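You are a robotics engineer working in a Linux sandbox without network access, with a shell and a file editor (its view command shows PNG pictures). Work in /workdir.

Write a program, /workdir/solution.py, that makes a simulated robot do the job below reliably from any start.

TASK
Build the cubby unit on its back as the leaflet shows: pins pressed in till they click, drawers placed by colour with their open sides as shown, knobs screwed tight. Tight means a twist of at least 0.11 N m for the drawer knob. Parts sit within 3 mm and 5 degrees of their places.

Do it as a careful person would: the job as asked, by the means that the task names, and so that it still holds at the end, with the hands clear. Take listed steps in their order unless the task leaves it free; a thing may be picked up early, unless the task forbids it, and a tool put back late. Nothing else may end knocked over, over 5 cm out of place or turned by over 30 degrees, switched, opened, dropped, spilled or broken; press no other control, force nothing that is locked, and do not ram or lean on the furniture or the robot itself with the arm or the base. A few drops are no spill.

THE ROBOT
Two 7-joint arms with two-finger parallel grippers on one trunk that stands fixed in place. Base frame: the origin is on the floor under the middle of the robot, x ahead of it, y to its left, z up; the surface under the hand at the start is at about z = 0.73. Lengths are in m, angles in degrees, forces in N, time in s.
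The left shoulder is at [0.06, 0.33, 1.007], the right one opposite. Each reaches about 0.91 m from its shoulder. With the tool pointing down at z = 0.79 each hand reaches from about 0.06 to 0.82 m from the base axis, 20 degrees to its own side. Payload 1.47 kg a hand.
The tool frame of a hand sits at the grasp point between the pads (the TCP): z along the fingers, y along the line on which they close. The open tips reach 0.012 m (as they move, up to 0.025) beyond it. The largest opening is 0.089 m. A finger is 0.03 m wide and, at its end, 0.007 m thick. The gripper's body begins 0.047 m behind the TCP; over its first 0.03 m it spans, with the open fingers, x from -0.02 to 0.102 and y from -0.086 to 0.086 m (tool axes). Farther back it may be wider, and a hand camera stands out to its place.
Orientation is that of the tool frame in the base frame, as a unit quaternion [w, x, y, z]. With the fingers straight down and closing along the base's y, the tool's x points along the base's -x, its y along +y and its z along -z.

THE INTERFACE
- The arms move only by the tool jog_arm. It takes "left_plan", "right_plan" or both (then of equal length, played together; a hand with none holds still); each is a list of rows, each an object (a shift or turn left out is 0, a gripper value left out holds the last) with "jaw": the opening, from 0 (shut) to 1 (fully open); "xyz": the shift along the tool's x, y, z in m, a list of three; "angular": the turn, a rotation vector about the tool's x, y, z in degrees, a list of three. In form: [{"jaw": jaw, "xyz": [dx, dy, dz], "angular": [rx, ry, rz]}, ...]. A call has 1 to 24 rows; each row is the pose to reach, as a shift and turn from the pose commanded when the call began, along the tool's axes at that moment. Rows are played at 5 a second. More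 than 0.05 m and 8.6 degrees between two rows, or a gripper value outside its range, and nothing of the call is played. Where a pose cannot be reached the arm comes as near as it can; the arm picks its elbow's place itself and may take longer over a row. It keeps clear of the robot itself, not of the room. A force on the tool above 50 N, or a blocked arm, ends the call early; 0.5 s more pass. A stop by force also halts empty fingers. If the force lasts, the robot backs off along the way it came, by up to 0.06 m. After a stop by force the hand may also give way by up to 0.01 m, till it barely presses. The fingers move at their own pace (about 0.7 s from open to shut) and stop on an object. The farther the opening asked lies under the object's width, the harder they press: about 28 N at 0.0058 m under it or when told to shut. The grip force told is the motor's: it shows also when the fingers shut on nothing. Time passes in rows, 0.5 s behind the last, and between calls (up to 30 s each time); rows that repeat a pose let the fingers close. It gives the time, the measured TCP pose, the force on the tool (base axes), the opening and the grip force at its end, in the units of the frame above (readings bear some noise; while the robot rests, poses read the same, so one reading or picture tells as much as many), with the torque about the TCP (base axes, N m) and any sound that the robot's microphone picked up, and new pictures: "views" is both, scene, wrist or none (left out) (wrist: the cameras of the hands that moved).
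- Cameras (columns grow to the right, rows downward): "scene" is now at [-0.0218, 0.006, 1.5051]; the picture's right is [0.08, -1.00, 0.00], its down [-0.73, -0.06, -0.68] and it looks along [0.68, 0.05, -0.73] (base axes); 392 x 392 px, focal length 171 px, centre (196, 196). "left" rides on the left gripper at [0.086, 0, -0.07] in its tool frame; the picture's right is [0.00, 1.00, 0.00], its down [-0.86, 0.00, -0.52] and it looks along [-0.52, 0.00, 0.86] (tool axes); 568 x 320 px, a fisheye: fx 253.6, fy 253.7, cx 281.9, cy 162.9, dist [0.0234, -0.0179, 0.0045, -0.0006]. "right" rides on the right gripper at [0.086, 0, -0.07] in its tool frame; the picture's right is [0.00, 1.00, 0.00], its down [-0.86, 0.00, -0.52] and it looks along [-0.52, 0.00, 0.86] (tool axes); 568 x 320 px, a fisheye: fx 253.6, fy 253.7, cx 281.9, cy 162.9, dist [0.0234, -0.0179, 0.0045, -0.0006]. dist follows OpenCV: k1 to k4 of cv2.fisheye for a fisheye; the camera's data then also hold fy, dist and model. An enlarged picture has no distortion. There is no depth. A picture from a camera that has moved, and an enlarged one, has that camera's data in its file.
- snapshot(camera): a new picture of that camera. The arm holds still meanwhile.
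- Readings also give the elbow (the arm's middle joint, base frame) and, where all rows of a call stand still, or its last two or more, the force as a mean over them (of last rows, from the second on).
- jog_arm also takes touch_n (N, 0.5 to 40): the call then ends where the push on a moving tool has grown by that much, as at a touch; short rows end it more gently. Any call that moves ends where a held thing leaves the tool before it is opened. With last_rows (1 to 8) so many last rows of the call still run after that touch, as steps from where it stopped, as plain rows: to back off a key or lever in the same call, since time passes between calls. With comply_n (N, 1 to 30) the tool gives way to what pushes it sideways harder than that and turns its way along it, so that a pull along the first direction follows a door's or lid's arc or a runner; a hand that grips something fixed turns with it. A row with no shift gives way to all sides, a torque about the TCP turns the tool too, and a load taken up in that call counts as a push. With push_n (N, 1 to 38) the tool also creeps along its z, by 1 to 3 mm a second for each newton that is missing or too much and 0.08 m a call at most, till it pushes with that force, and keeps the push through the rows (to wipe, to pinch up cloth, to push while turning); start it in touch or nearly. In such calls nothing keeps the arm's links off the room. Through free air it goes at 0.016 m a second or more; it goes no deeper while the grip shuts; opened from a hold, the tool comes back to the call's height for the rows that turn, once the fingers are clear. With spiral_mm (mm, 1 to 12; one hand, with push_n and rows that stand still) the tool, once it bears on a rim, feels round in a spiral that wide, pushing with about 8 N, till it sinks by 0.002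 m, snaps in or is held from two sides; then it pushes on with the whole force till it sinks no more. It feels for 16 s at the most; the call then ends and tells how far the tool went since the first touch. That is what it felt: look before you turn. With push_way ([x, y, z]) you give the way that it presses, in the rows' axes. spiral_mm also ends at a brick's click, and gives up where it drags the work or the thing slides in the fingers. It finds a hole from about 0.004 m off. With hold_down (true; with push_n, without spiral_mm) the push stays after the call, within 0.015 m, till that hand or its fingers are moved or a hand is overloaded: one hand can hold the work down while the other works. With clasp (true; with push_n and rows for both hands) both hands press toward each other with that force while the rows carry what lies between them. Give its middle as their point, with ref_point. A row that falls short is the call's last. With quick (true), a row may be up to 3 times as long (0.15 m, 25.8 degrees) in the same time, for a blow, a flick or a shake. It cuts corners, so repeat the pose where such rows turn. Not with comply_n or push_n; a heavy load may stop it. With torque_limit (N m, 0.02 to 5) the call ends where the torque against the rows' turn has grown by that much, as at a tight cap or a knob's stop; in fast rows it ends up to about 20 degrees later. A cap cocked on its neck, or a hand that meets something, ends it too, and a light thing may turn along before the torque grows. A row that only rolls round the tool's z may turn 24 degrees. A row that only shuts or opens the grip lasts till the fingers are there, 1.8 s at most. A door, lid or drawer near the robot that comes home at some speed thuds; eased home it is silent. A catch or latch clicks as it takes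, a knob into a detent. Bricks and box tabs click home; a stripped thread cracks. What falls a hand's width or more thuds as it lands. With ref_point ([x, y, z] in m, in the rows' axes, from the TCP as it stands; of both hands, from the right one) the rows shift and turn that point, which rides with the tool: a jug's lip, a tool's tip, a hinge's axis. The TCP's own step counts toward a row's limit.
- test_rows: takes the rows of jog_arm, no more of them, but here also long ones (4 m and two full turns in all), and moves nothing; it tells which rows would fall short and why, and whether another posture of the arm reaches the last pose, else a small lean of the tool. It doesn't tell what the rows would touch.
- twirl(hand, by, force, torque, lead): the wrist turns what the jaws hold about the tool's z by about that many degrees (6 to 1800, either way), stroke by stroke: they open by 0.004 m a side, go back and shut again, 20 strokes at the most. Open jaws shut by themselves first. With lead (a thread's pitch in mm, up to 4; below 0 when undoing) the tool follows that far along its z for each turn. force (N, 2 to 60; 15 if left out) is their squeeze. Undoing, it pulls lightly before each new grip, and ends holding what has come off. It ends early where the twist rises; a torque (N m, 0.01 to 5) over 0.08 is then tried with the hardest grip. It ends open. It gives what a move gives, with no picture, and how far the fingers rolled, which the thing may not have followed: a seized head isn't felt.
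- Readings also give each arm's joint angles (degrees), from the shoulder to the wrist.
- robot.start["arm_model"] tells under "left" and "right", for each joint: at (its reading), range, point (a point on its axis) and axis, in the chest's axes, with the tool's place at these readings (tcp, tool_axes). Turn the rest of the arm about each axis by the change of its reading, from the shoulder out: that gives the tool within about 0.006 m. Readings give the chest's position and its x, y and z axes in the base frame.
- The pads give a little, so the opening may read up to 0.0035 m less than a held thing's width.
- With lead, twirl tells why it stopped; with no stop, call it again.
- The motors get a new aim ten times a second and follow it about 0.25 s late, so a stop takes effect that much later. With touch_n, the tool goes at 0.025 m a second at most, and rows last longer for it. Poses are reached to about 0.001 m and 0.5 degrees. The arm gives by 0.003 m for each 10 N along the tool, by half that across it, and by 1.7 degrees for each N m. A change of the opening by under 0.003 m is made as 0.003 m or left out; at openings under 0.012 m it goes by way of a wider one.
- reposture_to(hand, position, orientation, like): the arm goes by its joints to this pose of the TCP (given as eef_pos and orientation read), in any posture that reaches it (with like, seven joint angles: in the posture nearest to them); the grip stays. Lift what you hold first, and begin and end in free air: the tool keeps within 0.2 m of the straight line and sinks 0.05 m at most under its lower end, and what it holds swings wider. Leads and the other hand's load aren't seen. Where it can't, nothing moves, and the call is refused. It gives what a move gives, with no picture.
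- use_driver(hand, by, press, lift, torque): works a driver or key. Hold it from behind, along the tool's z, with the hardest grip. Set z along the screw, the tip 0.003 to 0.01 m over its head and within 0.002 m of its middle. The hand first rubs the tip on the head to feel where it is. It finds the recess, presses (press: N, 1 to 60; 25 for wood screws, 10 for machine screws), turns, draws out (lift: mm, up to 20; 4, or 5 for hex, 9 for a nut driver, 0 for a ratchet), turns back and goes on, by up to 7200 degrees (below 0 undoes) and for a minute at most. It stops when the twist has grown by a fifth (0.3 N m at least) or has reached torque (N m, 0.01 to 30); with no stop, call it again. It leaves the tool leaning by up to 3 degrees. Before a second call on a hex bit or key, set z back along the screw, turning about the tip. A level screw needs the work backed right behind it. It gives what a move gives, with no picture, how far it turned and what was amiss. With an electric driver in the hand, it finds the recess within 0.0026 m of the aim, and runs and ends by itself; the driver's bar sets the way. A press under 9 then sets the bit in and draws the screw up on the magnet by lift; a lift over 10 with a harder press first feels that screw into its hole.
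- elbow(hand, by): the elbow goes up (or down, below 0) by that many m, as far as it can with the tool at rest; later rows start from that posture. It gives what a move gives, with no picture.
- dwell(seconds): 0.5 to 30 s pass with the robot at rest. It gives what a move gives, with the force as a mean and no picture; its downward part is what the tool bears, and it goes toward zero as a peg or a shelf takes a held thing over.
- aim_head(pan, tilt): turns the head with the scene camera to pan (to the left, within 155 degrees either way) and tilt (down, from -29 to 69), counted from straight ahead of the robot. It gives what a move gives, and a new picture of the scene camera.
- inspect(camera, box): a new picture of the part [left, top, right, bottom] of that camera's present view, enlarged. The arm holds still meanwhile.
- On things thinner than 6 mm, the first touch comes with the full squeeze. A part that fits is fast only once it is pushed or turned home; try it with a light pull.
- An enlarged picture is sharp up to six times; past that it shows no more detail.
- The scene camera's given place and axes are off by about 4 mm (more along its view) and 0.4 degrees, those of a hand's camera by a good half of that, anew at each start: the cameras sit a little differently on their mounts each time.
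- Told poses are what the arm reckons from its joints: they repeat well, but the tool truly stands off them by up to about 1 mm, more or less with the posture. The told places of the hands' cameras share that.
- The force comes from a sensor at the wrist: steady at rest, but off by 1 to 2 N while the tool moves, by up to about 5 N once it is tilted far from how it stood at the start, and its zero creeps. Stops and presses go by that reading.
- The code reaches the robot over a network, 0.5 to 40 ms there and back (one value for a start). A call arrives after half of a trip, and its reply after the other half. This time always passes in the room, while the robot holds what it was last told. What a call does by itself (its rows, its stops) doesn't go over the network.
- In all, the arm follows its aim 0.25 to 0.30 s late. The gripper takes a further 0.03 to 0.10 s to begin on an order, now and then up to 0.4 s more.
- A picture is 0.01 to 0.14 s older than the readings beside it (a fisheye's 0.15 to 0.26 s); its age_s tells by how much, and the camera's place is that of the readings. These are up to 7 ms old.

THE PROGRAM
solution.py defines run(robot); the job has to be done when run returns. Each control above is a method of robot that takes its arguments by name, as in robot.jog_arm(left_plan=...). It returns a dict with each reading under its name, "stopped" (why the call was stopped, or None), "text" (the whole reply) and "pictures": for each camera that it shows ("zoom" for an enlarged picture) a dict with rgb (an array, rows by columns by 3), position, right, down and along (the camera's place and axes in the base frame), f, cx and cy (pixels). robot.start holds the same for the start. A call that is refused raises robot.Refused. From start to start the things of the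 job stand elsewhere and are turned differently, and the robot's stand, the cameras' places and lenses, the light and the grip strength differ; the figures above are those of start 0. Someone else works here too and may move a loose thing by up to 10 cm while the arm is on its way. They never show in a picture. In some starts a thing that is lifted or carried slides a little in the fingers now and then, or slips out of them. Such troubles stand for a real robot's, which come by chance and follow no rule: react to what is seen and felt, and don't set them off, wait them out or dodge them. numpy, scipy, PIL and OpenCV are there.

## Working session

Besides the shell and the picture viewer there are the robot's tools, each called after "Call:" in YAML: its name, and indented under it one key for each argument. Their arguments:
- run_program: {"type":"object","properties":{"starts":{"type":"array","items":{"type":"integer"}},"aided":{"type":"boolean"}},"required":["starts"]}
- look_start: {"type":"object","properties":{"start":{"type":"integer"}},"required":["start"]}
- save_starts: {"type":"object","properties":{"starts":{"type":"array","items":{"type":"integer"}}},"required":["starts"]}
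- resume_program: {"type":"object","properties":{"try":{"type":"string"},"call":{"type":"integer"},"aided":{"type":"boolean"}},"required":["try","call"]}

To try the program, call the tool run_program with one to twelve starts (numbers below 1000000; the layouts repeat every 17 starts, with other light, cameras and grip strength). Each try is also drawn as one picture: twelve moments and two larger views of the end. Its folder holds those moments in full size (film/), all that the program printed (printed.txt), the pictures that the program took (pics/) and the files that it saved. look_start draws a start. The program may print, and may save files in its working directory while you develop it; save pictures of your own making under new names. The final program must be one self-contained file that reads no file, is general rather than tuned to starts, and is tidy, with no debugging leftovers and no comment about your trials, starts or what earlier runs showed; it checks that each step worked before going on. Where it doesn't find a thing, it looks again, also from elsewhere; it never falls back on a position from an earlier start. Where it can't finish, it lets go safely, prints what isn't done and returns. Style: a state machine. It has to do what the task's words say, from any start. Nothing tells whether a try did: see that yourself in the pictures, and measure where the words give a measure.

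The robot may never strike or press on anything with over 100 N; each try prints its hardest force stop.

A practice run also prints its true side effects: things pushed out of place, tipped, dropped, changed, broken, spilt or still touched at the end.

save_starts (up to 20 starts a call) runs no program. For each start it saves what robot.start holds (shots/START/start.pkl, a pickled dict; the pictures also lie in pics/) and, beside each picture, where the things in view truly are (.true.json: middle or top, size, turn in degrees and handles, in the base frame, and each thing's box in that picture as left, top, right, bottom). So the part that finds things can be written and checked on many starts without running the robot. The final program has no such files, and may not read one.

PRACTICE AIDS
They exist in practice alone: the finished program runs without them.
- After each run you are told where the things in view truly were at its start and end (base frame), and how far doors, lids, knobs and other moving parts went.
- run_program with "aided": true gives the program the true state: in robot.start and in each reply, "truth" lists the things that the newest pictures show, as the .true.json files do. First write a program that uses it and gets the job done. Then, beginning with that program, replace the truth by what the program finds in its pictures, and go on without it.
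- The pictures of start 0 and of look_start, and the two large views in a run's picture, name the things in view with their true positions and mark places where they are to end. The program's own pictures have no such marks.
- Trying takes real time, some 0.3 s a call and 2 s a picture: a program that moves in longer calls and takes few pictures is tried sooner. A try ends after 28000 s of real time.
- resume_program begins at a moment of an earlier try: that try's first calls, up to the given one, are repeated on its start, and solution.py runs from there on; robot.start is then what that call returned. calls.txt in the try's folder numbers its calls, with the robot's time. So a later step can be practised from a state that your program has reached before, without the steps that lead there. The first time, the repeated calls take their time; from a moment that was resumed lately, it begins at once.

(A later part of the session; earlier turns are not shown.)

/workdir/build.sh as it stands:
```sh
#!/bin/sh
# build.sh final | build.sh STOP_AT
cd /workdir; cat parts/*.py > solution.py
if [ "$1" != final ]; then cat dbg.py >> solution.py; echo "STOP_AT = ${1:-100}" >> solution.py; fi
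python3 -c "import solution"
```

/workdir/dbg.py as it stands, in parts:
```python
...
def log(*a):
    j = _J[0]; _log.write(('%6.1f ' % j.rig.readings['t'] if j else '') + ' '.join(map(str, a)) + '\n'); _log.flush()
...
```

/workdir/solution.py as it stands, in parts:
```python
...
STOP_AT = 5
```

Call:
run_program:
  starts: [0,7]
  aided: true

```text
start 0: the program ran to its end; ended at 276 s after 213 calls; force stops 0; side effects: none; picture: runs/013_start0/film.png
truly, at the start (base frame, m): side panel middle [0.44, 0.27, 0.781], turned 0.0 degrees; side panel middle [0.5, 0.27, 0.781], turned 0.0 degrees; shelf board middle [0.56, 0.3, 0.777], turned -90.0 degrees; shelf board middle [0.62, 0.3, 0.777], turned -90.0 degrees; shelf board middle [0.68, 0.3, 0.777], turned -90.0 degrees; divider middle [0.43, 0.095, 0.781], turned 0.0 degrees; divider middle [0.43, 0.0, 0.781], turned 0.0 degrees; divider middle [0.43, -0.095, 0.781], turned 0.0 degrees; small red drawer middle [0.805, -0.258, 0.756], turned 91.0 degrees; small yellow drawer middle [0.58, -0.305, 0.786], turned -95.0 degrees; small blue drawer middle [0.627, -0.192, 0.786], turned 92.0 degrees; small green drawer middle [0.553, -0.22, 0.786], turned -68.0 degrees; drawer knob middle [0.495, -0.195, 0.753], turned -90.0 degrees; locking pin middle [0.443, -0.156, 0.766], turned -131.0 degrees; drawer knob middle [0.495, -0.251, 0.753], turned -90.0 degrees; locking pin middle [0.399, -0.24, 0.766], turned -117.0 degrees
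truly, at the end (base frame, m): side panel middle [0.59, 0.1, 0.785], turned 90.0 degrees; side panel middle [0.59, -0.1, 0.785], turned -90.0 degrees; shelf board middle [0.655, 0.0, 0.789], turned 90.0 degrees; shelf board middle [0.59, 0.0, 0.789], turned -90.0 degrees; shelf board middle [0.527, 0.0, 0.789], turned -90.0 degrees; divider middle [0.43, 0.095, 0.781], turned 0.0 degrees; divider middle [0.43, 0.0, 0.781], turned 0.0 degrees; divider middle [0.43, -0.095, 0.781], turned 0.0 degrees; small red drawer middle [0.805, -0.258, 0.756], turned 91.0 degrees; small yellow drawer middle [0.58, -0.305, 0.786], turned -95.0 degrees; small blue drawer middle [0.627, -0.192, 0.786], turned 92.0 degrees; small green drawer middle [0.553, -0.22, 0.786], turned -68.0 degrees; drawer knob middle [0.495, -0.195, 0.753], turned -90.0 degrees; locking pin middle [0.443, -0.156, 0.766], turned -131.0 degrees; drawer knob middle [0.495, -0.251, 0.753], turned -90.0 degrees; locking pin middle [0.399, -0.24, 0.766], turned -117.0 degrees
done 5 troubles 0

start 7: the program ran to its end; ended at 222 s after 181 calls; force stops 0; side effects: none; picture: runs/013_start7/film.png
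truly, at the start (base frame, m): side panel middle [0.29, 0.27, 0.781], turned 0.0 degrees; side panel middle [0.35, 0.27, 0.781], turned 0.0 degrees; shelf board middle [0.41, 0.3, 0.777], turned -90.0 degrees; shelf board middle [0.47, 0.3, 0.777], turned -90.0 degrees; shelf board middle [0.53, 0.3, 0.777], turned -90.0 degrees; divider middle [0.28, 0.095, 0.781], turned 0.0 degrees; divider middle [0.28, 0.0, 0.781], turned 0.0 degrees; divider middle [0.28, -0.095, 0.781], turned 0.0 degrees; small red drawer middle [0.556, -0.326, 0.786], turned 20.0 degrees; small yellow drawer middle [0.43, -0.305, 0.786], turned -95.0 degrees; small blue drawer middle [0.537, -0.198, 0.786], turned 82.0 degrees; small green drawer middle [0.43, -0.215, 0.786], turned -82.0 degrees; drawer knob middle [0.374, -0.153, 0.753], turned -12.0 degrees; locking pin middle [0.28, -0.161, 0.766], turned 176.0 degrees; drawer knob middle [0.366, -0.236, 0.753], turned 56.0 degrees; locking pin middle [0.209, -0.236, 0.745], turned -80.0 degrees
truly, at the end (base frame, m): side panel middle [0.44, 0.1, 0.785], turned 90.0 degrees; side panel middle [0.44, -0.1, 0.785], turned 90.0 degrees; shelf board middle [0.376, 0.0, 0.789], turned -90.0 degrees; shelf board middle [0.504, 0.0, 0.789], turned -90.0 degrees; shelf board middle [0.44, 0.0, 0.789], turned -90.0 degrees; divider middle [0.28, 0.095, 0.781], turned 0.0 degrees; divider middle [0.28, 0.0, 0.781], turned 0.0 degrees; divider middle [0.28, -0.095, 0.781], turned 0.0 degrees; small red drawer middle [0.556, -0.326, 0.786], turned 20.0 degrees; small yellow drawer middle [0.43, -0.305, 0.786], turned -95.0 degrees; small blue drawer middle [0.537, -0.198, 0.786], turned 82.0 degrees; small green drawer middle [0.43, -0.215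, 0.786], turned -82.0 degrees; drawer knob middle [0.374, -0.153, 0.753], turned -12.0 degrees; locking pin middle [0.28, -0.161, 0.766], turned 176.0 degrees; drawer knob middle [0.366, -0.236, 0.753], turned 56.0 degrees; locking pin middle [0.209, -0.236, 0.745], turned -80.0 degrees
done 5 troubles 0
```

```bash
cd /workdir
git init -q 2>/dev/null; printf 'runs\nshots\ntmp\npics\nstart0\n__pycache__\n' > .gitignore; git add -A >/dev/null 2>&1; git -c user.name=a -c user.email=a@b commit -qm first 2>&1 | tail -1; cut -c1-200 runs/013_start0/log.txt
```

```text
bash: line 63: git: command not found
   0.0 FIND_KIT #0
   5.1 READ_LEAFLET #5
   5.1 CALIBRATE #6
  33.3 [590.3   0.6 754.1] ['green', 'blue', 'yellow', 'red']
  33.3 SURVEY #28
  55.2   update [9, 10, 11, 12] [-130. -290.   20.] y-0 t0.0 cpu 6 missing {'side panel': 2, 'shelf board': 3, 'divider': 3, 'red drawer': 1}
  55.2     + green drawer 0.62 [ -37.4 -220.    68. ] y-68 t0.0 ERR[0.2 0.5 0.6] ty-68.0 tt0
  55.2     + yellow drawer 0.60 [ -10.4 -305.    68. ] y-95 t0.0 ERR[0.3 0.6 0.6] ty-95.0 tt0
  55.2     + blue drawer 0.58 [  36.5 -191.9   68. ] y-88 t0.0 ERR[0.1 0.7 0.6] ty92.0 tt0
  55.2     + block 0.50 [-160.1 -266.9  -12. ] y-90 t180.0 
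  55.2     + knob 0.49 [ -95.  -250.8   10. ] y-0 t0.0 ERR[0.7 0.6 0.1] ty-90.0 tt0
  55.2     + knob 0.48 [ -58.2 -366.8   10. ] y-0 t0.0 
  55.2     + knob 0.47 [-106.1 -393.9   10. ] y-0 t0.0 
  55.2     + locking pin 0.46 [-147.  -155.9   36. ] y-0 t0.0 ERR[0.5 0.5 0.1] ty-131.0 tt0
  55.2     + knob 0.46 [ -94.9 -194.9   10. ] y-0 t0.0 ERR[0.7 0.6 0.1] ty-90.0 tt0
  55.2     + locking pin 0.40 [-179.1 -279.7   36. ] y-0 t0.0 
  55.2     + locking pin 0.43 [-191.  -239.9   36. ] y-0 t0.0 ERR[0.6 0.5 0.1] ty-117.0 tt0
  55.2     + locking pin 0.38 [-197.2 -354.6   36. ] y-0 t0.0 
  79.3   update [13, 14, 15, 16] [  90. -290.   20.] y-0 t0.0 cpu 3 missing {'side panel': 2, 'shelf board': 3, 'divider': 3}
  79.3     + red drawer 0.57 [ 247.5 -247.9    2.5] y105 t90.0 ERR[-4.  -1.8  0.6] ty91.0 tt90
  99.5   update [17, 18, 19, 20] [-30. 290.  20.] y-0 t0.0 cpu 2 missing {'shelf board': 1, 'divider': 3}
  99.5     + shelf board 0.61 [ 88.7 300.1  62. ] y90 t0.0 ERR[-1.3  0.8  4.1] ty-90.0 tt0
  99.5     + shelf board 0.59 [ 29.1 300.1  62. ] y90 t0.0 ERR[-0.9  0.7  4.1] ty-90.0 tt0
  99.5     + side panel 0.59 [-89.6 270.1  66. ] y90 t0.0 ERR[0.4 0.6 0.1] ty0.0 tt0
  99.5     + side panel 0.56 [-149.6  270.3   66. ] y90 t0.0 ERR[0.4 0.7 0.1] ty0.0 tt0
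 118.8   update [21, 22, 23, 24] [-80.  -0.  20.] y-0 t0.0 cpu 2 missing {'shelf board': 1}
 118.8     + divider 0.62 [-159.4   95.3   66. ] y90 t0.0 ERR[0.9 0.7 0.1] ty0.0 tt0
 118.8     + divider 0.60 [-159.8    0.3   66. ] y90 t0.0 ERR[0.6 0.6 0.1] ty0.0 tt0
 118.8     + divider 0.55 [-160.1  -94.8   66. ] y90 t0.0 ERR[0.3 0.6 0.1] ty0.0 tt0
 138.9   update [25, 26, 27, 28] [100.  -0.  20.] y-0 t0.0 cpu 1 missing {'shelf board': 1}
 158.2   update [29, 30, 31, 32] [130. 300.  20.] y-0 t0.0 cpu 1 missing {}
 158.2     + shelf board 0.54 [-29.6 300.4  58. ] y-90 t0.0 ERR[0.4 0.9 0.1] ty-90.0 tt0
 158.2 STEP 0 side panel left [-89.6 270.1  66. ] y90 t0.0 lean 15 roll 106 g [-5.4  0.  -4.9] w12 FIT 0.3 cpu 0.3
 158.2 PICK #107
 158.2    #108 test_rows {} left hand would fall short: row 7, 8, 9 (row 7: joint 7 at its end (1 is at the shoulder); short by 0.015 m and 75.0 degrees; another posture of the a [] tcp [-289.7  499.6
 165.9    #110 reposture_to {}  [] tcp [-89.4 245.4 213.3] w88.8
 167.1   confirm side panel [33] True 0.52>0.56 d [-0.3 -1.2  0. ] rot 0.0 [-89.9 268.9  66. ] y90 t0.0 ERR[ 0.2 -0.6  0.1] ty0.0 tt0
 174.2   confirm side panel [34] True 0.37>0.40 d [ 0.1  0.3 -0.9] rot 0.3 [-90.6 268.8 152.1] y90 t0.2 ERR[ 0.4 -0.6 -0.7] ty0.0 tt0
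 174.2   leg FIT [   0. -100.   70.] y0 t0.0 0.3
 174.2 FIT #120
 178.8   confirm side panel [35, 36] True 0.40>0.42 d [0.5 0.1 0. ] rot 0.5 [   1.4 -100.4   94.2] y0 t0.4 ERR[-0.3  0.2 -0.6] ty-90.0 tt0
 181.4    #126 jog_arm {'touch_n': 12} stopped in row 4 (left hand): the force on the tool changed by as much as was asked; the commanded pose now lies on the row's line, as far along as th [] tcp [  
 183.5   confirm side panel [37, 38] True 0.58>0.59 d [ 0.4 -0.4  0.1] rot 0.1 [   0.4 -100.4   70.1] y0 t0.1 ERR[-0.2  0.2  0.1] ty-90.0 tt0
 183.5 STEP 1 side panel left [-149.6  270.3   66. ] y90 t0.0 lean 0 roll -81 g [ 0.   0.  -4.1] w12 FIT 0.0 cpu 0.0
 183.5 PICK #130
 187.2   confirm side panel [39] True 0.66>0.66 d [-0.5  0.5  0. ] rot 0.0 [-150.1  270.8   66. ] y90 t0.0 ERR[-0.   1.2  0.1] ty0.0 tt0
 194.7   confirm side panel [40] True 0.46>0.47 d [ 0.   0.  -0.4] rot 0.4 [-149.3  270.6  152.8] y90 t0.6 ERR[0.6 1.3 0. ] ty0.0 tt1
 194.7   leg FIT [  0. 100.  70.] y180 t0.0 0.0
 194.7 FIT #140
 199.0   confirm side panel [41, 42] True 0.53>0.55 d [ 0.6 -0.   0.2] rot 0.1 [  0.4 100.7  95.1] y-180 t0.3 ERR[-0.2  0.4  0.3] ty90.0 tt1
 203.6   confirm side panel [43, 44] True 0.56>0.56 d [ 0.4 -0.1  0.4] rot 0.1 [ 0.4 99.9 70.4] y-180 t0.1 ERR[-0.4  0.4  0.5] ty90.0 tt0
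 203.6 STEP 2 shelf board left [-29.6 300.4  58. ] y-90 t0.0 lean 15 roll 101 g [ 5.4  0.  -4.9] w12 FIT 0.3 cpu 0.3
 203.6 PICK #150
 207.6   confirm shelf board [45] True 0.76>0.78 d [ 0.4 -0.8  0. ] rot 0.0 [-29.2 299.6  58. ] y-90 t0.0 ERR[0.8 0.1 0.1] ty-90.0 tt0
 215.1   confirm shelf board [46] True 0.48>0.51 d [ 0.1  0.1 -0.6] rot 0.1 [-29.2 300.3 143.7] y-90 t0.3 ERR[-0.2  0.7 -1.2] ty-90.0 tt0
 215.1   leg FIT [64. -0. 70.] y90 t0.0 0.3
 215.1 FIT #160
 222.5   confirm shelf board [47, 48] True 0.49>0.52 d [ 0.1 -0.6  1.4] rot 0.2 [ 64.4   0.1 156.5] y90 t0.2 ERR[0.6 0.7 0.6] ty90.0 tt0
 229.5   confirm shelf board [49, 50] True 0.52>0.54 d [ 0.7  0.1 -0.1] rot 0.1 [64.7  0.1 69.9] y90 t0.1 ERR[ 0.   0.8 -0. ] ty90.0 tt0
 229.5 STEP 3 shelf board left [ 30.7 300.2  62. ] y90 t0.0 lean 0 roll -87 g [ 0.   0.  -4.1] w12 FIT 0.0 cpu 0.1
 229.5 PICK #171
 232.6   confirm shelf board [51] True 0.75>0.79 d [-0.6 -4.  -0. ] rot 0.0 [ 30.  296.2  62. ] y90 t0.0 ERR[ 0.  -3.2  4. ] ty-90.0 tt0
 241.0   confirm shelf board [52] True 0.51>0.55 d [ 0.   0.  -1.3] rot 0.2 [ 30.4 296.4 147.9] y90 t0.4 ERR[ 0.2 -3.1  2.9] ty-90.0 tt0
 241.0   leg FIT [ 0. -0. 70.] y90 t0.0 0.0
 241.0 FIT #181
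 244.1   confirm shelf board [53, 54] True 0.39>0.52 d [-0.   3.7 -2.6] rot 0.3 [ -0.3   4.  152.8] y90 t0.5 ERR[-0.1 -0.1 -0.1] ty-90.0 tt0
 251.6   confirm shelf board [55, 56] True 0.52>0.54 d [ 0.7 -0.1 -0.2] rot 0.2 [ 0.7 -0.1 69.8] y90 t0.2 ERR[ 1.   0.4 -0.2] ty-90.0 tt0
 251.6 STEP 4 shelf board left [ 90.3 300.2  62. ] y90 t0.0 lean 0 roll -87 g [ 0.   0.  -4.1] w12 FIT 0.0 cpu 0.0
 251.6 PICK #191
 254.2   confirm shelf board [57] True 0.76>0.80 d [-0.3 -4.2 -0. ] rot 0.0 [ 90. 296.  62.] y90 t0.0 ERR[-0.  -3.3  4. ] ty-90.0 tt0
 261.5   confirm shelf board [58] True 0.47>0.51 d [ 0.1  0.  -1.2] rot 0.4 [ 90.4 296.1 148. ] y90 t0.5 ERR[ 0.4 -3.6  2.1] ty-90.0 tt0
 261.5   leg FIT [-64.   0.  70.] y90 t0.0 0.0
 261.5 FIT #201
 264.6   confirm shelf board [59, 60] True 0.41>0.54 d [ 0.   4.4 -2.6] rot 0.1 [-63.8   4.6 152. ] y90 t0.0 ERR[0.5 0.1 0.1] ty-90.0 tt0
 272.0   confirm shelf board [61, 62] True 0.59>0.59 d [ 0.1 -0.3  0.6] rot 0.0 [-63.9  -0.3  70.6] y90 t0.0 ERR[-0.6  0.1  0.6] ty-90.0 tt0
 272.0 FINISH #211
 275.7 !! Not done: locking pin, locking pin, locking pin, locking pin, divider, divider, divider, green drawer, blue drawer, yellow drawer, red drawer, knob, knob, knob, knob.
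```

```bash
cd /workdir; cut -c1-200 runs/013_start7/log.txt | grep -v -E "PICK|FIT|leg" | head -60
```

```text
   0.0 FIND_KIT #0
   5.1 READ_LEAFLET #5
   5.1 CALIBRATE #6
  32.2 [440.2   0.8 754. ] ['green', 'blue', 'yellow', 'red']
  32.2 SURVEY #27
  53.4   update [9, 10, 11, 12] [-130. -290.   20.] y-0 t0.0 cpu 6 missing {'side panel': 2, 'shelf board': 3, 'divider': 3, 'blue drawer': 1, 'red drawer': 1}
  53.4     + yellow drawer 0.65 [ -10.5 -305.3   68. ] y-95 t0.0 ERR[-0.3  0.5  0.5] ty-95.0 tt0
  53.4     + block 0.58 [-160.2 -267.3   14. ] y-90 t0.0 
  53.4     + green drawer 0.58 [ -10.7 -215.3   68. ] y-82 t0.0 ERR[-0.5  0.5  0.5] ty-82.0 tt0
  53.4     + knob 0.53 [ -66.1 -153.    10. ] y-0 t0.0 ERR[ 0.1  0.8 -0. ] ty-12.0 tt0
  53.4     + knob 0.50 [ -74.  -236.2   10. ] y-0 t0.0 ERR[ 0.2  0.6 -0. ] ty56.0 tt0
  53.4     + knob 0.51 [ -95.2 -307.2   10. ] y-0 t0.0 
  53.4     + knob 0.48 [ -73.3 -407.2   10. ] y-0 t0.0 
  53.4     + locking pin 0.48 [-203.2 -274.1   36. ] y-0 t0.0 
  53.4     + locking pin 0.46 [-235.2 -311.    24. ] y-0 t0.0 
  53.4     + locking pin 0.39 [-216.6 -235.2    2.8] y124 t28.4 ERR[18.7 -5.6 -8.1] ty-80.0 tt69
  53.4     + locking pin 0.41 [-160.2 -161.1   36. ] y-0 t0.0 ERR[ 0.   0.6 -0. ] ty176.0 tt0
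  76.4   update [13, 14, 15, 16] [  90. -290.   20.] y-0 t0.0 cpu 4 missing {'side panel': 2, 'shelf board': 3, 'divider': 3}
  76.4     + blue drawer 0.64 [  96.9 -198.6   68. ] y82 t0.0 ERR[0.1 0.2 0.5] ty82.0 tt0
  76.4     + red drawer 0.54 [ 115.9 -326.2   68. ] y20 t0.0 ERR[0.1 0.6 0.5] ty20.0 tt0
  97.2   update [17, 18, 19, 20] [-30. 290.  20.] y-0 t0.0 cpu 2 missing {'divider': 3}
  97.2     + shelf board 0.63 [ 89.8 299.9  58. ] y90 t0.0 ERR[-0.1  0.7 -0. ] ty-90.0 tt0
  97.2     + shelf board 0.60 [ 29.9 299.8  58. ] y90 t0.0 ERR[-0.   0.6 -0. ] ty-90.0 tt0
  97.2     + side panel 0.59 [-150.   269.8   66. ] y90 t0.0 ERR[ 0.1  0.5 -0. ] ty0.0 tt0
  97.2     + side panel 0.57 [-89.9 269.7  66. ] y90 t0.0 ERR[ 0.2  0.5 -0. ] ty0.0 tt0
  97.2     + shelf board 0.48 [-30.6 301.3  61. ] y90 t6.6 ERR[3.5 2.3 3.2] ty-90.0 tt0
 116.0   update [21, 22, 23, 24] [-80.   0.  20.] y-0 t0.0 cpu 1 missing {}
 116.0     + divider 0.62 [-159.6   95.1   66. ] y-90 t0.0 ERR[ 0.6  0.8 -0. ] ty0.0 tt0
 116.0     + divider 0.60 [-159.8    0.    66. ] y-90 t0.0 ERR[ 0.4  0.8 -0. ] ty0.0 tt0
 116.0     + divider 0.58 [-160.2  -94.8   66. ] y90 t0.0 ERR[ 0.  1. -0.] ty0.0 tt0
 119.6   confirm side panel [25] True 0.64>0.65 d [-0.3  0.   0. ] rot 0.0 [-90.2 269.7  66. ] y90 t0.0 ERR[-0.1  0.5 -0. ] ty0.0 tt0
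 126.9   confirm side panel [26] True 0.31>0.37 d [ 0.3  0.2 -0.8] rot 1.5 [-90.  270.5 151.9] y90 t1.4 ERR[ 0.3  0.4 -0.5] ty0.0 tt0
 130.6   confirm side panel [27, 28] True 0.49>0.49 d [0.7 0.  1.4] rot 1.3 [   0.2 -100.5   95.5] y180 t1.2 ERR[-0.3  1.1  1. ] ty90.0 tt1
 135.7   confirm side panel [29, 30] True 0.54>0.55 d [-0.1 -0.6  0.2] rot 0.1 [  -0.1 -100.6   70.2] y180 t0.1 ERR[0.1 0.3 0.2] ty90.0 tt0
 139.2   confirm side panel [31] True 0.60>0.61 d [ 0.  -0.1  0. ] rot 0.0 [-150.   269.6   66. ] y90 t0.0 ERR[ 0.1  0.4 -0. ] ty0.0 tt0
 146.7   confirm side panel [32] True 0.36>0.37 d [0.1 0.3 0.6] rot 0.8 [-149.9  269.6  153.5] y90 t1.0 ERR[-0.   0.9  0.9] ty0.0 tt0
 150.7   confirm side panel [33, 34] True 0.50>0.51 d [-0.   0.1 -0.2] rot 0.9 [ -0.6 100.   94.4] y180 t1.3 ERR[-0.7  0.8  0.8] ty90.0 tt1
 155.8   confirm side panel [35, 36] True 0.56>0.59 d [ 0.  -0.6  0.5] rot 0.1 [ 0.  99.4 70.5] y180 t0.1 ERR[0.1 0.3 0.5] ty90.0 tt0
 159.4   confirm shelf board [37] True 0.77>0.74 d [0.  1.6 0. ] rot 0.0 [ 29.9 301.4  58. ] y90 t0.0 ERR[-0.   2.2 -0. ] ty-90.0 tt0
 166.7   confirm shelf board [38] True 0.47>0.45 d [0.  0.1 0.4] rot 0.7 [ 29.8 301.  145.8] y90 t1.0 ERR[-0.1  1.2  0.8] ty-90.0 tt0
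 169.8   confirm shelf board [39, 40] True 0.37>0.45 d [ 0.1 -1.7 -4.2] rot 1.2 [ 63.8  -2.2 150.3] y90 t1.3 ERR[0.1 0.4 0.3] ty-90.0 tt1
 177.3   confirm shelf board [41, 42] True 0.51>0.52 d [-0.4 -0.2  0.4] rot 0.1 [63.6 -0.2 70.4] y90 t0.1 ERR[-0.3  0.5  0.4] ty-90.0 tt0
 180.0   confirm shelf board [43] True 0.73>0.73 d [0.4 1.1 0. ] rot 0.0 [ 90.2 301.   58. ] y90 t0.0 ERR[ 0.3  1.8 -0. ] ty-90.0 tt0
 187.3   confirm shelf board [44] True 0.42>0.42 d [0.1 0.1 0.9] rot 0.5 [ 90.3 301.2 145.6] y90 t0.4 ERR[0.4 0.8 0.6] ty-90.0 tt0
 190.4   confirm shelf board [45, 46] True 0.40>0.48 d [ 0.  -1.2 -5.1] rot 0.8 [ -0.2  -1.  151.1] y90 t0.8 ERR[0.  0.3 0.1] ty-90.0 tt1
 197.9   confirm shelf board [47, 48] True 0.52>0.52 d [0.3 0.1 0. ] rot 0.0 [ 0.3  0.1 70. ] y90 t0.0 ERR[0.4 0.9 0. ] ty-90.0 tt0
 200.6   confirm shelf board [49] True 0.71>0.71 d [ 0.2 -0.   0.3] rot 0.0 [-30.4 301.3  61.2] y90 t6.6 ERR[3.8 2.3 3.5] ty-90.0 tt0
 207.9   confirm shelf board [50] True 0.37>0.44 d [0.1 0.1 0.8] rot 2.0 [-30.5 301.2 148.4] y90 t6.8 ERR[-0.5  3.2  2.7] ty-90.0 tt6
 211.0   confirm shelf board [51, 52] True 0.43>0.46 d [ 0.  -1.5 -2.8] rot 1.6 [-64.3  -1.9 153. ] y90 t1.7 ERR[0.  0.9 0.1] ty-90.0 tt2
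 218.5   confirm shelf board [53, 54] True 0.53>0.53 d [ 0.3 -0.3  0.1] rot 0.0 [-63.7  -0.3  70.1] y90 t0.0 ERR[0.4 0.5 0.1] ty-90.0 tt0
 218.5 FINISH #179
 221.9 !! Not done: locking pin, locking pin, locking pin, locking pin, divider, divider, divider, green drawer, blue drawer, yellow drawer, red drawer, knob, knob, knob, knob.
```

```bash
cd /workdir && ls && wc -l parts/*.py && cat build.sh && cat parts/00_head.py parts/10_shapes.py
```

```text
base.py
build.sh
dbg.py
dev.py
ex.py
log.txt
m1.py
m2.py
m3.py
m4.py
m5.py
m6.py
m7.py
mont.py
parts
pics
runs
shots
solution.py
start0
sum1.py
t1.py
t2.py
t3.py
t4.py
t5.py
tmp
tools.py
vis0.py
  183 parts/00_head.py
  167 parts/10_shapes.py
  204 parts/20_rig.py
  400 parts/30_vision.py
   34 parts/35_eyes.py
  167 parts/40_world.py
  132 parts/45_plan.py
  476 parts/50_job.py
 1763 total
#!/bin/sh
# build.sh final | build.sh STOP_AT
cd /workdir; cat parts/*.py > solution.py
if [ "$1" != final ]; then cat dbg.py >> solution.py; echo "STOP_AT = ${1:-100}" >> solution.py; fi
python3 -c "import solution"
"""Builds the cubby unit on its back panel as the leaflet shows.

Poses are 4 x 4 matrices in the base frame, lengths are in m, angles in degrees.
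The unit's frame lies in the middle of the back panel's upper face.
"""
import itertools
from collections import Counter, namedtuple
from enum import Enum, auto
from functools import cache, cached_property

import cv2
import numpy as np
from numpy.linalg import inv, norm
from scipy import ndimage
from scipy.spatial.transform import Rotation

X, Y, Z = np.eye(3)


class Trouble(Exception):
    """A step did not go as it should."""


# ---------------------------------------------------------------- geometry

def shift(*offset):
    pose = np.eye(4)
    pose[:3, 3] = np.ravel(offset)
    return pose


def turn(axis, degrees=1.0):
    pose = np.eye(4)
    pose[:3, :3] = Rotation.from_rotvec(np.radians(degrees) * np.asarray(axis, float)).as_matrix()
    return pose


def raised(pose, height):
    return shift(0, 0, height) @ pose


def apply(pose, points):
    return np.asarray(points) @ pose[:3, :3].T + pose[:3, 3]


def unit(vector):
    return vector / np.maximum(norm(vector, axis=-1, keepdims=True), 1e-9)


def rotvec(pose):
    return Rotation.from_matrix(pose[:3, :3]).as_rotvec(degrees=True)


def bearing(vector):
    return np.degrees(np.arctan2(vector[..., 1], vector[..., 0]))


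def angle_between(a, b):
    return np.degrees(np.arctan2(norm(np.cross(a, b), axis=-1), (a * b).sum(-1)))


def wrapped(degrees):
    return (degrees + 180) % 360 - 180


def frame(origin, y_axis, z_axis):
    """The pose with this z axis whose y axis is as near to the given one as can be."""
    z_axis = unit(np.asarray(z_axis, float))
    x_axis = unit(np.cross(y_axis, z_axis))
    pose = shift(origin)
    pose[:3, :3] = np.column_stack([x_axis, np.cross(z_axis, x_axis), z_axis])
    return pose


def apart(a, b, lever=0.05):
    """How far poses differ, with a turn counted as the way that it makes at the end of the lever."""
    return norm((a - b)[..., :3, :], axis=-2) @ [lever / 2, lever / 2, lever / 2, 1]


def moved(pose, step, axes):
    """The pose after a step of shift and turn that is told in the given axes."""
    return axes @ shift(step[:3]) @ turn(step[3:]) @ inv(axes) @ pose


class Table:
    """Arrays with one row for each item."""

    def __init__(self, *columns):
        self.columns = columns

    def __len__(self):
        return len(self.columns[0])

    def __add__(self, other):
        return type(self)(*map(np.concatenate, zip(self.columns, other.columns)))

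    def __radd__(self, _):
        return self

    def __getitem__(self, which):
        return type(self)(*(column[which] for column in self.columns))


class Solids(Table):
    """A set of boxes and of cylinders round their own z axis."""

    def __init__(self, *columns):
        super().__init__(*columns)
        self.centre, self.axes, self.half, self.is_round = columns

    @classmethod
    def of(cls, *spans, is_round=False):
        """Each span is (x from, x to, y from, y to, z from, z to)."""
        spans = np.array(spans, float).reshape(-1, 3, 2)
        count = len(spans)
        return cls(spans.mean(2), np.tile(np.eye(3), (count, 1, 1)),
                   abs(spans[..., 1] - spans[..., 0]) / 2, np.full(count, is_round))

    @classmethod
    def rod(cls, radius, low, high):
        return cls.of((-radius, radius, -radius, radius, low, high), is_round=True)

    def at(self, poses):
        """These solids at a pose, or at each of several poses."""
        poses = np.reshape(poses, (-1, 1, 4, 4))
        centres = (poses[..., :3, :3] @ self.centre[..., None])[..., 0] + poses[..., :3, 3]
        return Solids(centres.reshape(-1, 3), (poses[..., :3, :3] @ self.axes).reshape(-1, 3, 3),
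                      np.tile(self.half, (len(poses), 1)), np.tile(self.is_round, len(poses)))

    def extent(self, directions):
        """How far each solid reaches from its centre along its (solids, ..., 3) directions."""
        local = abs(directions.reshape(len(self), -1, 3) @ self.axes) * self.half[:, None]
        across = np.where(self.is_round[:, None], np.hypot(local[..., 0], local[..., 1]),
                          local[..., 0] + local[..., 1])
        return (across + local[..., 2]).reshape(directions.shape[:-1])

    def bounds(self):
        extent = self.extent(np.tile(np.eye(3), (len(self), 1, 1)))
        return self.centre - extent, self.centre + extent

    def bottom(self):
        return self.bounds()[0][:, 2].min()

    def gaps(self, poses, other, sweeps=np.zeros(3), horizon=0.012):
        """At each pose, the least gap to the other solids on the way of its sweep; the horizon at most."""
        gaps = np.full(len(poses), horizon)
        sweeps = np.broadcast_to(sweeps, (len(poses), 3))
        other_low, other_high = other.bounds()
        for first in range(0, len(poses), 200):
            own = self.at(poses[first:first + 200])
            sweep = np.repeat(sweeps[first:first + 200], len(self), 0)
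            low, high = own.bounds()
            low, high = low + np.minimum(sweep, 0) - horizon, high + np.maximum(sweep, 0) + horizon
            near = np.nonzero(((low.min(0) < other_high) & (high.max(0) > other_low)).all(1))[0]
            i, j = np.nonzero(((low[:, None] < other_high[near]) & (high[:, None] > other_low[near])).all(2))
            if len(i):
                np.minimum.at(gaps, first + i // len(self), own[i].separations(other[near[j]], sweep[i]))
        return gaps

    def gap(self, other):
        return self.gaps(np.eye(4)[None], other)[0]

    def separations(self, other, sweeps):
        """The widest gap along any parting axis between each swept solid and its counterpart."""
        between = other.centre - self.centre - sweeps / 2
        own, theirs = self.axes.transpose(0, 2, 1), other.axes.transpose(0, 2, 1)
        axes = unit(np.concatenate([own, theirs, np.cross(own[:, :, None], theirs[:, None]).reshape(-1, 9, 3),
                                    np.cross(own, sweeps[:, None]), (between * [1, 1, 0])[:, None]], 1))
        gaps = (abs(axes @ between[..., None]) - abs(axes @ sweeps[..., None]) / 2)[..., 0]
        return np.where(norm(axes, axis=2) > 0.5, gaps - self.extent(axes) - other.extent(axes), -1).max(1)

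    def hide(self, eye, points, grown=-0.0004):
        """Which points lie behind or in these solids, seen from the eye."""
        sight = unit(points.mean(0) - eye)
        spread = norm(np.cross(points - eye, sight), axis=1).max()
        near = self[norm(np.cross(self.centre - eye, sight), axis=1) < spread + norm(self.half, axis=1)]
        half = near.half * np.where(near.is_round[:, None], [0.7, 0.7, 1], 1) + grown
        start = np.einsum('ni,nij->nj', eye - near.centre, near.axes)[:, None]
        way = (points - eye) @ near.axes
        way = np.where(abs(way) < 1e-9, 1e-9, way)
        first, second = (-half[:, None] - start) / way, (half[:, None] - start) / way
        enter, leave = np.minimum(first, second).max(2), np.maximum(first, second).min(2)
        return ((enter < leave) & (enter < 1) & (leave > 0)).any(0)


# ---------------------------------------------------------------- the kit

BOARD, HEIGHT, SLOT = 0.012, 0.07, 0.0128
TABLE_HEIGHT = 0.73
MAT_LEVEL, TABLE_LEVEL = -0.012, -0.024
COLOURS = ('wood', 'beech', 'black', 'mat', 'white', 'brass', 'red', 'yellow', 'green', 'blue')
Grip = namedtuple('Grip', 'point axis width cost')


class Marks(Table):
    """What a camera sees of a thing: points on its edges, and coloured points on its faces.

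    A mark has a point, the edge's direction and the normals of the two faces that meet there,
    the radius by which the edge is eased, and a tag: EDGE, OUTLINE or the index of a colour.
    """

    EDGE, OUTLINE = -1, -2

    def __init__(self, *columns):
        super().__init__(*columns)
        self.point, self.way, self.first, self.second, self.radius, self.tag = columns

    @classmethod
    def along(cls, start, end, first, second, radius, tag, step):
        count = max(1, round(norm(end - start) / step))
        points = start + (np.arange(count)[:, None] + 0.5) / count * (end - start)
        return cls(points, *(np.repeat([value], count, 0)
                             for value in (unit(end - start), first, second, radius, tag)))

    @classmethod
    def paint(cls, start, end, normal, colour, step):
        return cls.along(np.array(start), np.array(end), normal, normal, 0.0, COLOURS.index(colour), step)

    @classmethod
    def prism(cls, outline, low, high, wall, cap, radius=0.0, step=0.004):
        """An anticlockwise outline, drawn out along z."""
        corners = np.array([(x, y, 0) for x, y in outline])
        ends = np.roll(corners, -1, 0)
        normals = np.cross(unit(ends - corners), Z)
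        marks = []
        for start, end, normal, before in zip(corners, ends, normals, np.roll(normals, 1, 0)):
            marks.append(cls.along(start + low * Z, start + high * Z, before, normal, radius, cls.EDGE, step))
            for level, side, share in ((low, -Z, 0.3), (high, Z, 0.7)):
                marks.append(cls.along(start + level * Z, end + level * Z, normal, side, radius, cls.EDGE, step))
                band, inset = (low + share * (high - low)) * Z, level * Z - 0.004 * normal
                marks.append(cls.paint(start + band, end + band, normal, wall, 4 * step))
                marks.append(cls.paint(start + inset, end + inset, side, cap, 3 * step))
        return sum(marks)

    @classmethod
    def lathe(cls, profile, colour):
        """A profile of radii and heights, from the top down, turned round z."""
        points = np.array([(radius, 0, z) for radius, z in profile])
        normals = np.cross(unit(np.diff(points, axis=0)), Y)
        marks = []
        for k, (start, end, normal) in enumerate(zip(points, points[1:], normals)):
            if k and np.cross(normals[k - 1], normal) @ Y > 0:
                tag = cls.EDGE if max(abs(normals[k - 1:k + 1, 2])) > 0.99 else cls.OUTLINE
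                marks.append(cls.along(start - 1e-5 * Y, start + 1e-5 * Y, normals[k - 1], normal, 0.0, tag, 1))
            if abs(start[2] - end[2]) > 0.004:
                marks.append(cls.along(start, end, *(apply(turn(Z, side), normal) for side in (-7.5, 7.5)),
                                       0.0, cls.OUTLINE, 0.002))
            if norm(end - start) > 0.005:
                marks.append(cls.paint(start, end, normal, colour, 0.015))
        return sum(sum(marks).at(turn(Z, degrees)) for degrees in range(0, 360, 15))

    def at(self, pose):
        turned = (column @ pose[:3, :3].T for column in (self.way, self.first, self.second))
        return Marks(apply(pose, self.point), *turned, self.radius, self.tag)

    def some(self, count):
        return self[np.random.default_rng(0).permutation(len(self))[:count]]


def rectangle(half_x, half_y):
    return [(-half_x, -half_y), (half_x, -half_y), (half_x, half_y), (-half_x, half_y)]


class Shape:
    """A kind of thing. Its frame lies in the middle of its top, and size is that of its main body."""

    def __init__(self, name, size, solids, marks, grips=(), turns=(0,)):
        self.name, self.size, self.solids, self.grips = name, np.array(size), solids, grips
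        self.symmetry = [turn(Z, degrees) for degrees in turns]
        self.is_round = len(turns) > 2
        self.middle = -Z * size[2] / 2
        self.marks = marks
        self.sample, self.sketch = (marks[marks.tag < 0].some(count * (8 if self.is_round else 3))
                                    + marks[marks.tag >= 0].some(count) for count in (48, 16))


def board(name, length, face, notches=(), slots=(), tenons=()):
    """A board on edge, with notches from above, slots from below and tenons."""
    def steps(level, places, width, rise):
        return [(x + side * width / 2, level + up * rise)
                for x in places for side, up in ((-1, 0), (-1, 1), (1, 1), (1, 0))]

    end, half = length / 2, BOARD / 2
    lower = steps(-HEIGHT, slots, SLOT, 0.046) + steps(-HEIGHT, tenons, 0.024, -0.008)
    outline = [(-end, -HEIGHT), *lower, (end, -HEIGHT), (end, 0), *steps(0, notches, SLOT, -0.024)[::-1], (-end, 0)]
    cuts = [-end, *(x + side * SLOT / 2 for x in notches + slots for side in (-1, 1)), end]
    solids = Solids.of((-end, end, -half, half, -HEIGHT * (not slots) - 0.024 * bool(slots), -0.024 * bool(notches)),
                       *((a, b, -half, half, -HEIGHT, 0) for a, b in zip(cuts[::2], cuts[1::2]) if len(cuts) > 2),
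                       *((x - 0.012, x + 0.012, -half, half, -HEIGHT - 0.008, -HEIGHT) for x in tenons))
    marks = Marks.prism(outline, -half, half, 'wood', face, 0.002).at(turn(X, 90))
    places = (0, -0.035, 0.035, -0.064, 0.064) if length > 0.1 else (0,)
    grips = [Grip((x, 0, z), Y, BOARD, abs(x) * 30 + cost) for x in places for z, cost in ((-0.025, 0), (-0.045, 2))]
    if length > 0.1:
        grips += [Grip((x, 0, -HEIGHT / 2), Z, HEIGHT, 1 + abs(x) * 10) for x in (0, -0.064, 0.064)]
    else:
        grips += [Grip((0, 0, z), X, length, 1) for z in (-0.012, -0.035, -0.058)]
    return Shape(name, (length, BOARD, HEIGHT), solids, marks, grips, (0, 180))


def drawer(colour):
    """A drawer on its back end: the front with its stud is on top, the open side faces -y."""
    x, y = 0.0265, 0.025
    body = Marks.prism(rectangle(x, y), -0.08, -0.008, 'beech', 'beech')
    front = Marks.prism(rectangle(x - 0.008, y - 0.008), -0.008, 0, colour, colour)
    marks = (body[(body.tag < 0) | (body.first @ Y > -0.5)] + front[front.tag >= 0]
             + Marks.prism(rectangle(x, y), -0.008, 0, colour, colour))
    solids = Solids.of((-x, x, -y, y, -0.08, 0)) + Solids.rod(0.003, 0, 0.009)
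    grips = [Grip((0, 0, -0.0095), X, 2 * x, 0)]
    grips += [Grip((0, side * 0.017, z), X, 2 * x, 1) for side in (-1, 1) for z in (-0.008, -0.072)]
    grips += [Grip((side * 0.018, 0, z), Y, 2 * y, 2) for side in (-1, 1) for z in (-0.006, -0.074)]
    return Shape(f'{colour} drawer', (2 * x, 2 * y, 0.08), solids, marks, grips)


def turned_part(name, colour, head, stem, profile):
    """A round head of 12 mm height on a stem; the profile is in mm."""
    profile = np.array([(0, 0), *profile, (0, profile[-1][1])]) / 1000
    solids = Solids.rod(head / 2, -0.012, 0) + Solids.rod(stem / 2, profile[-1, 1], -0.012)
    grips = [Grip((0, 0, -0.012), Y, head, 0), Grip((0, 0, -0.006), Y, head, 0.7)]
    return Shape(name, (head, head, 0.012), solids, Marks.lathe(profile, colour), grips, range(0, 360, 30))


def back_panel():
    x, y = 0.088, 0.125
    solids = Solids.of((-x, x, -y, y, -BOARD, 0))
    marks = Marks.prism(rectangle(x, y), -BOARD, 0, 'wood', 'wood')
    marks = marks[(marks.second @ Z > 0.5) & (np.minimum(*(abs(marks.point[:, :2]) - (x, y)).T) < -0.008)]
    mortise = Marks.prism(rectangle(0.0124, SLOT / 2), -BOARD, 0, 'wood', 'wood')
    mortise = mortise[(mortise.second @ Z > 0.5) & (mortise.tag < 0)]
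    for place in (*itertools.product((-0.032, 0.032), (-0.1, -0.1 / 3, 0.1)), (0.032, 0.1 / 3)):
        marks += mortise.at(shift(*place, 0))
    around = Marks.prism(rectangle(x + 0.022, y + 0.022), -0.02, -BOARD, 'mat', 'mat', step=0.012)
    return Shape('back panel', (2 * x, 2 * y, BOARD), solids, marks + around[(around.first @ Z > 0.5)])


def block(name, size, colour, step=0.004):
    x, y, z = size
    return Shape(name, size, Solids.of((-x / 2, x / 2, -y / 2, y / 2, -z, 0)),
                 Marks.prism(rectangle(x / 2, y / 2), -z, 0, colour, colour, step=step), turns=(0, 180))


PANEL = back_panel()
SIDE = board('side panel', 0.176, 'black', notches=(-0.064, 0, 0.064), tenons=(-0.032, 0.032))
SHELF = board('shelf board', 0.25, 'wood', slots=(-0.1, 0.1))
DIVIDER = board('divider', 0.051, 'black', tenons=(0,))
PIN = turned_part('locking pin', 'brass', 0.016, 0.006,
                  [(6.5, 0), (8, -1.5), (8, -10.5), (6.5, -12), (3, -12), (3, -45), (2, -48)])
KNOB = turned_part('knob', 'beech', 0.024, 0.018, [(9.9, 0), (12, -3), (12, -9), (9, -14), (9, -22)])
DRAWERS = {colour: drawer(colour) for colour in ('red', 'yellow', 'green', 'blue')}
PIN_BLOCK = block('block', (0.17, 0.026, 0.026), 'beech')
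LEAFLET = block('leaflet', (0.297, 0.42, 0.002), 'white', 0.01)
```

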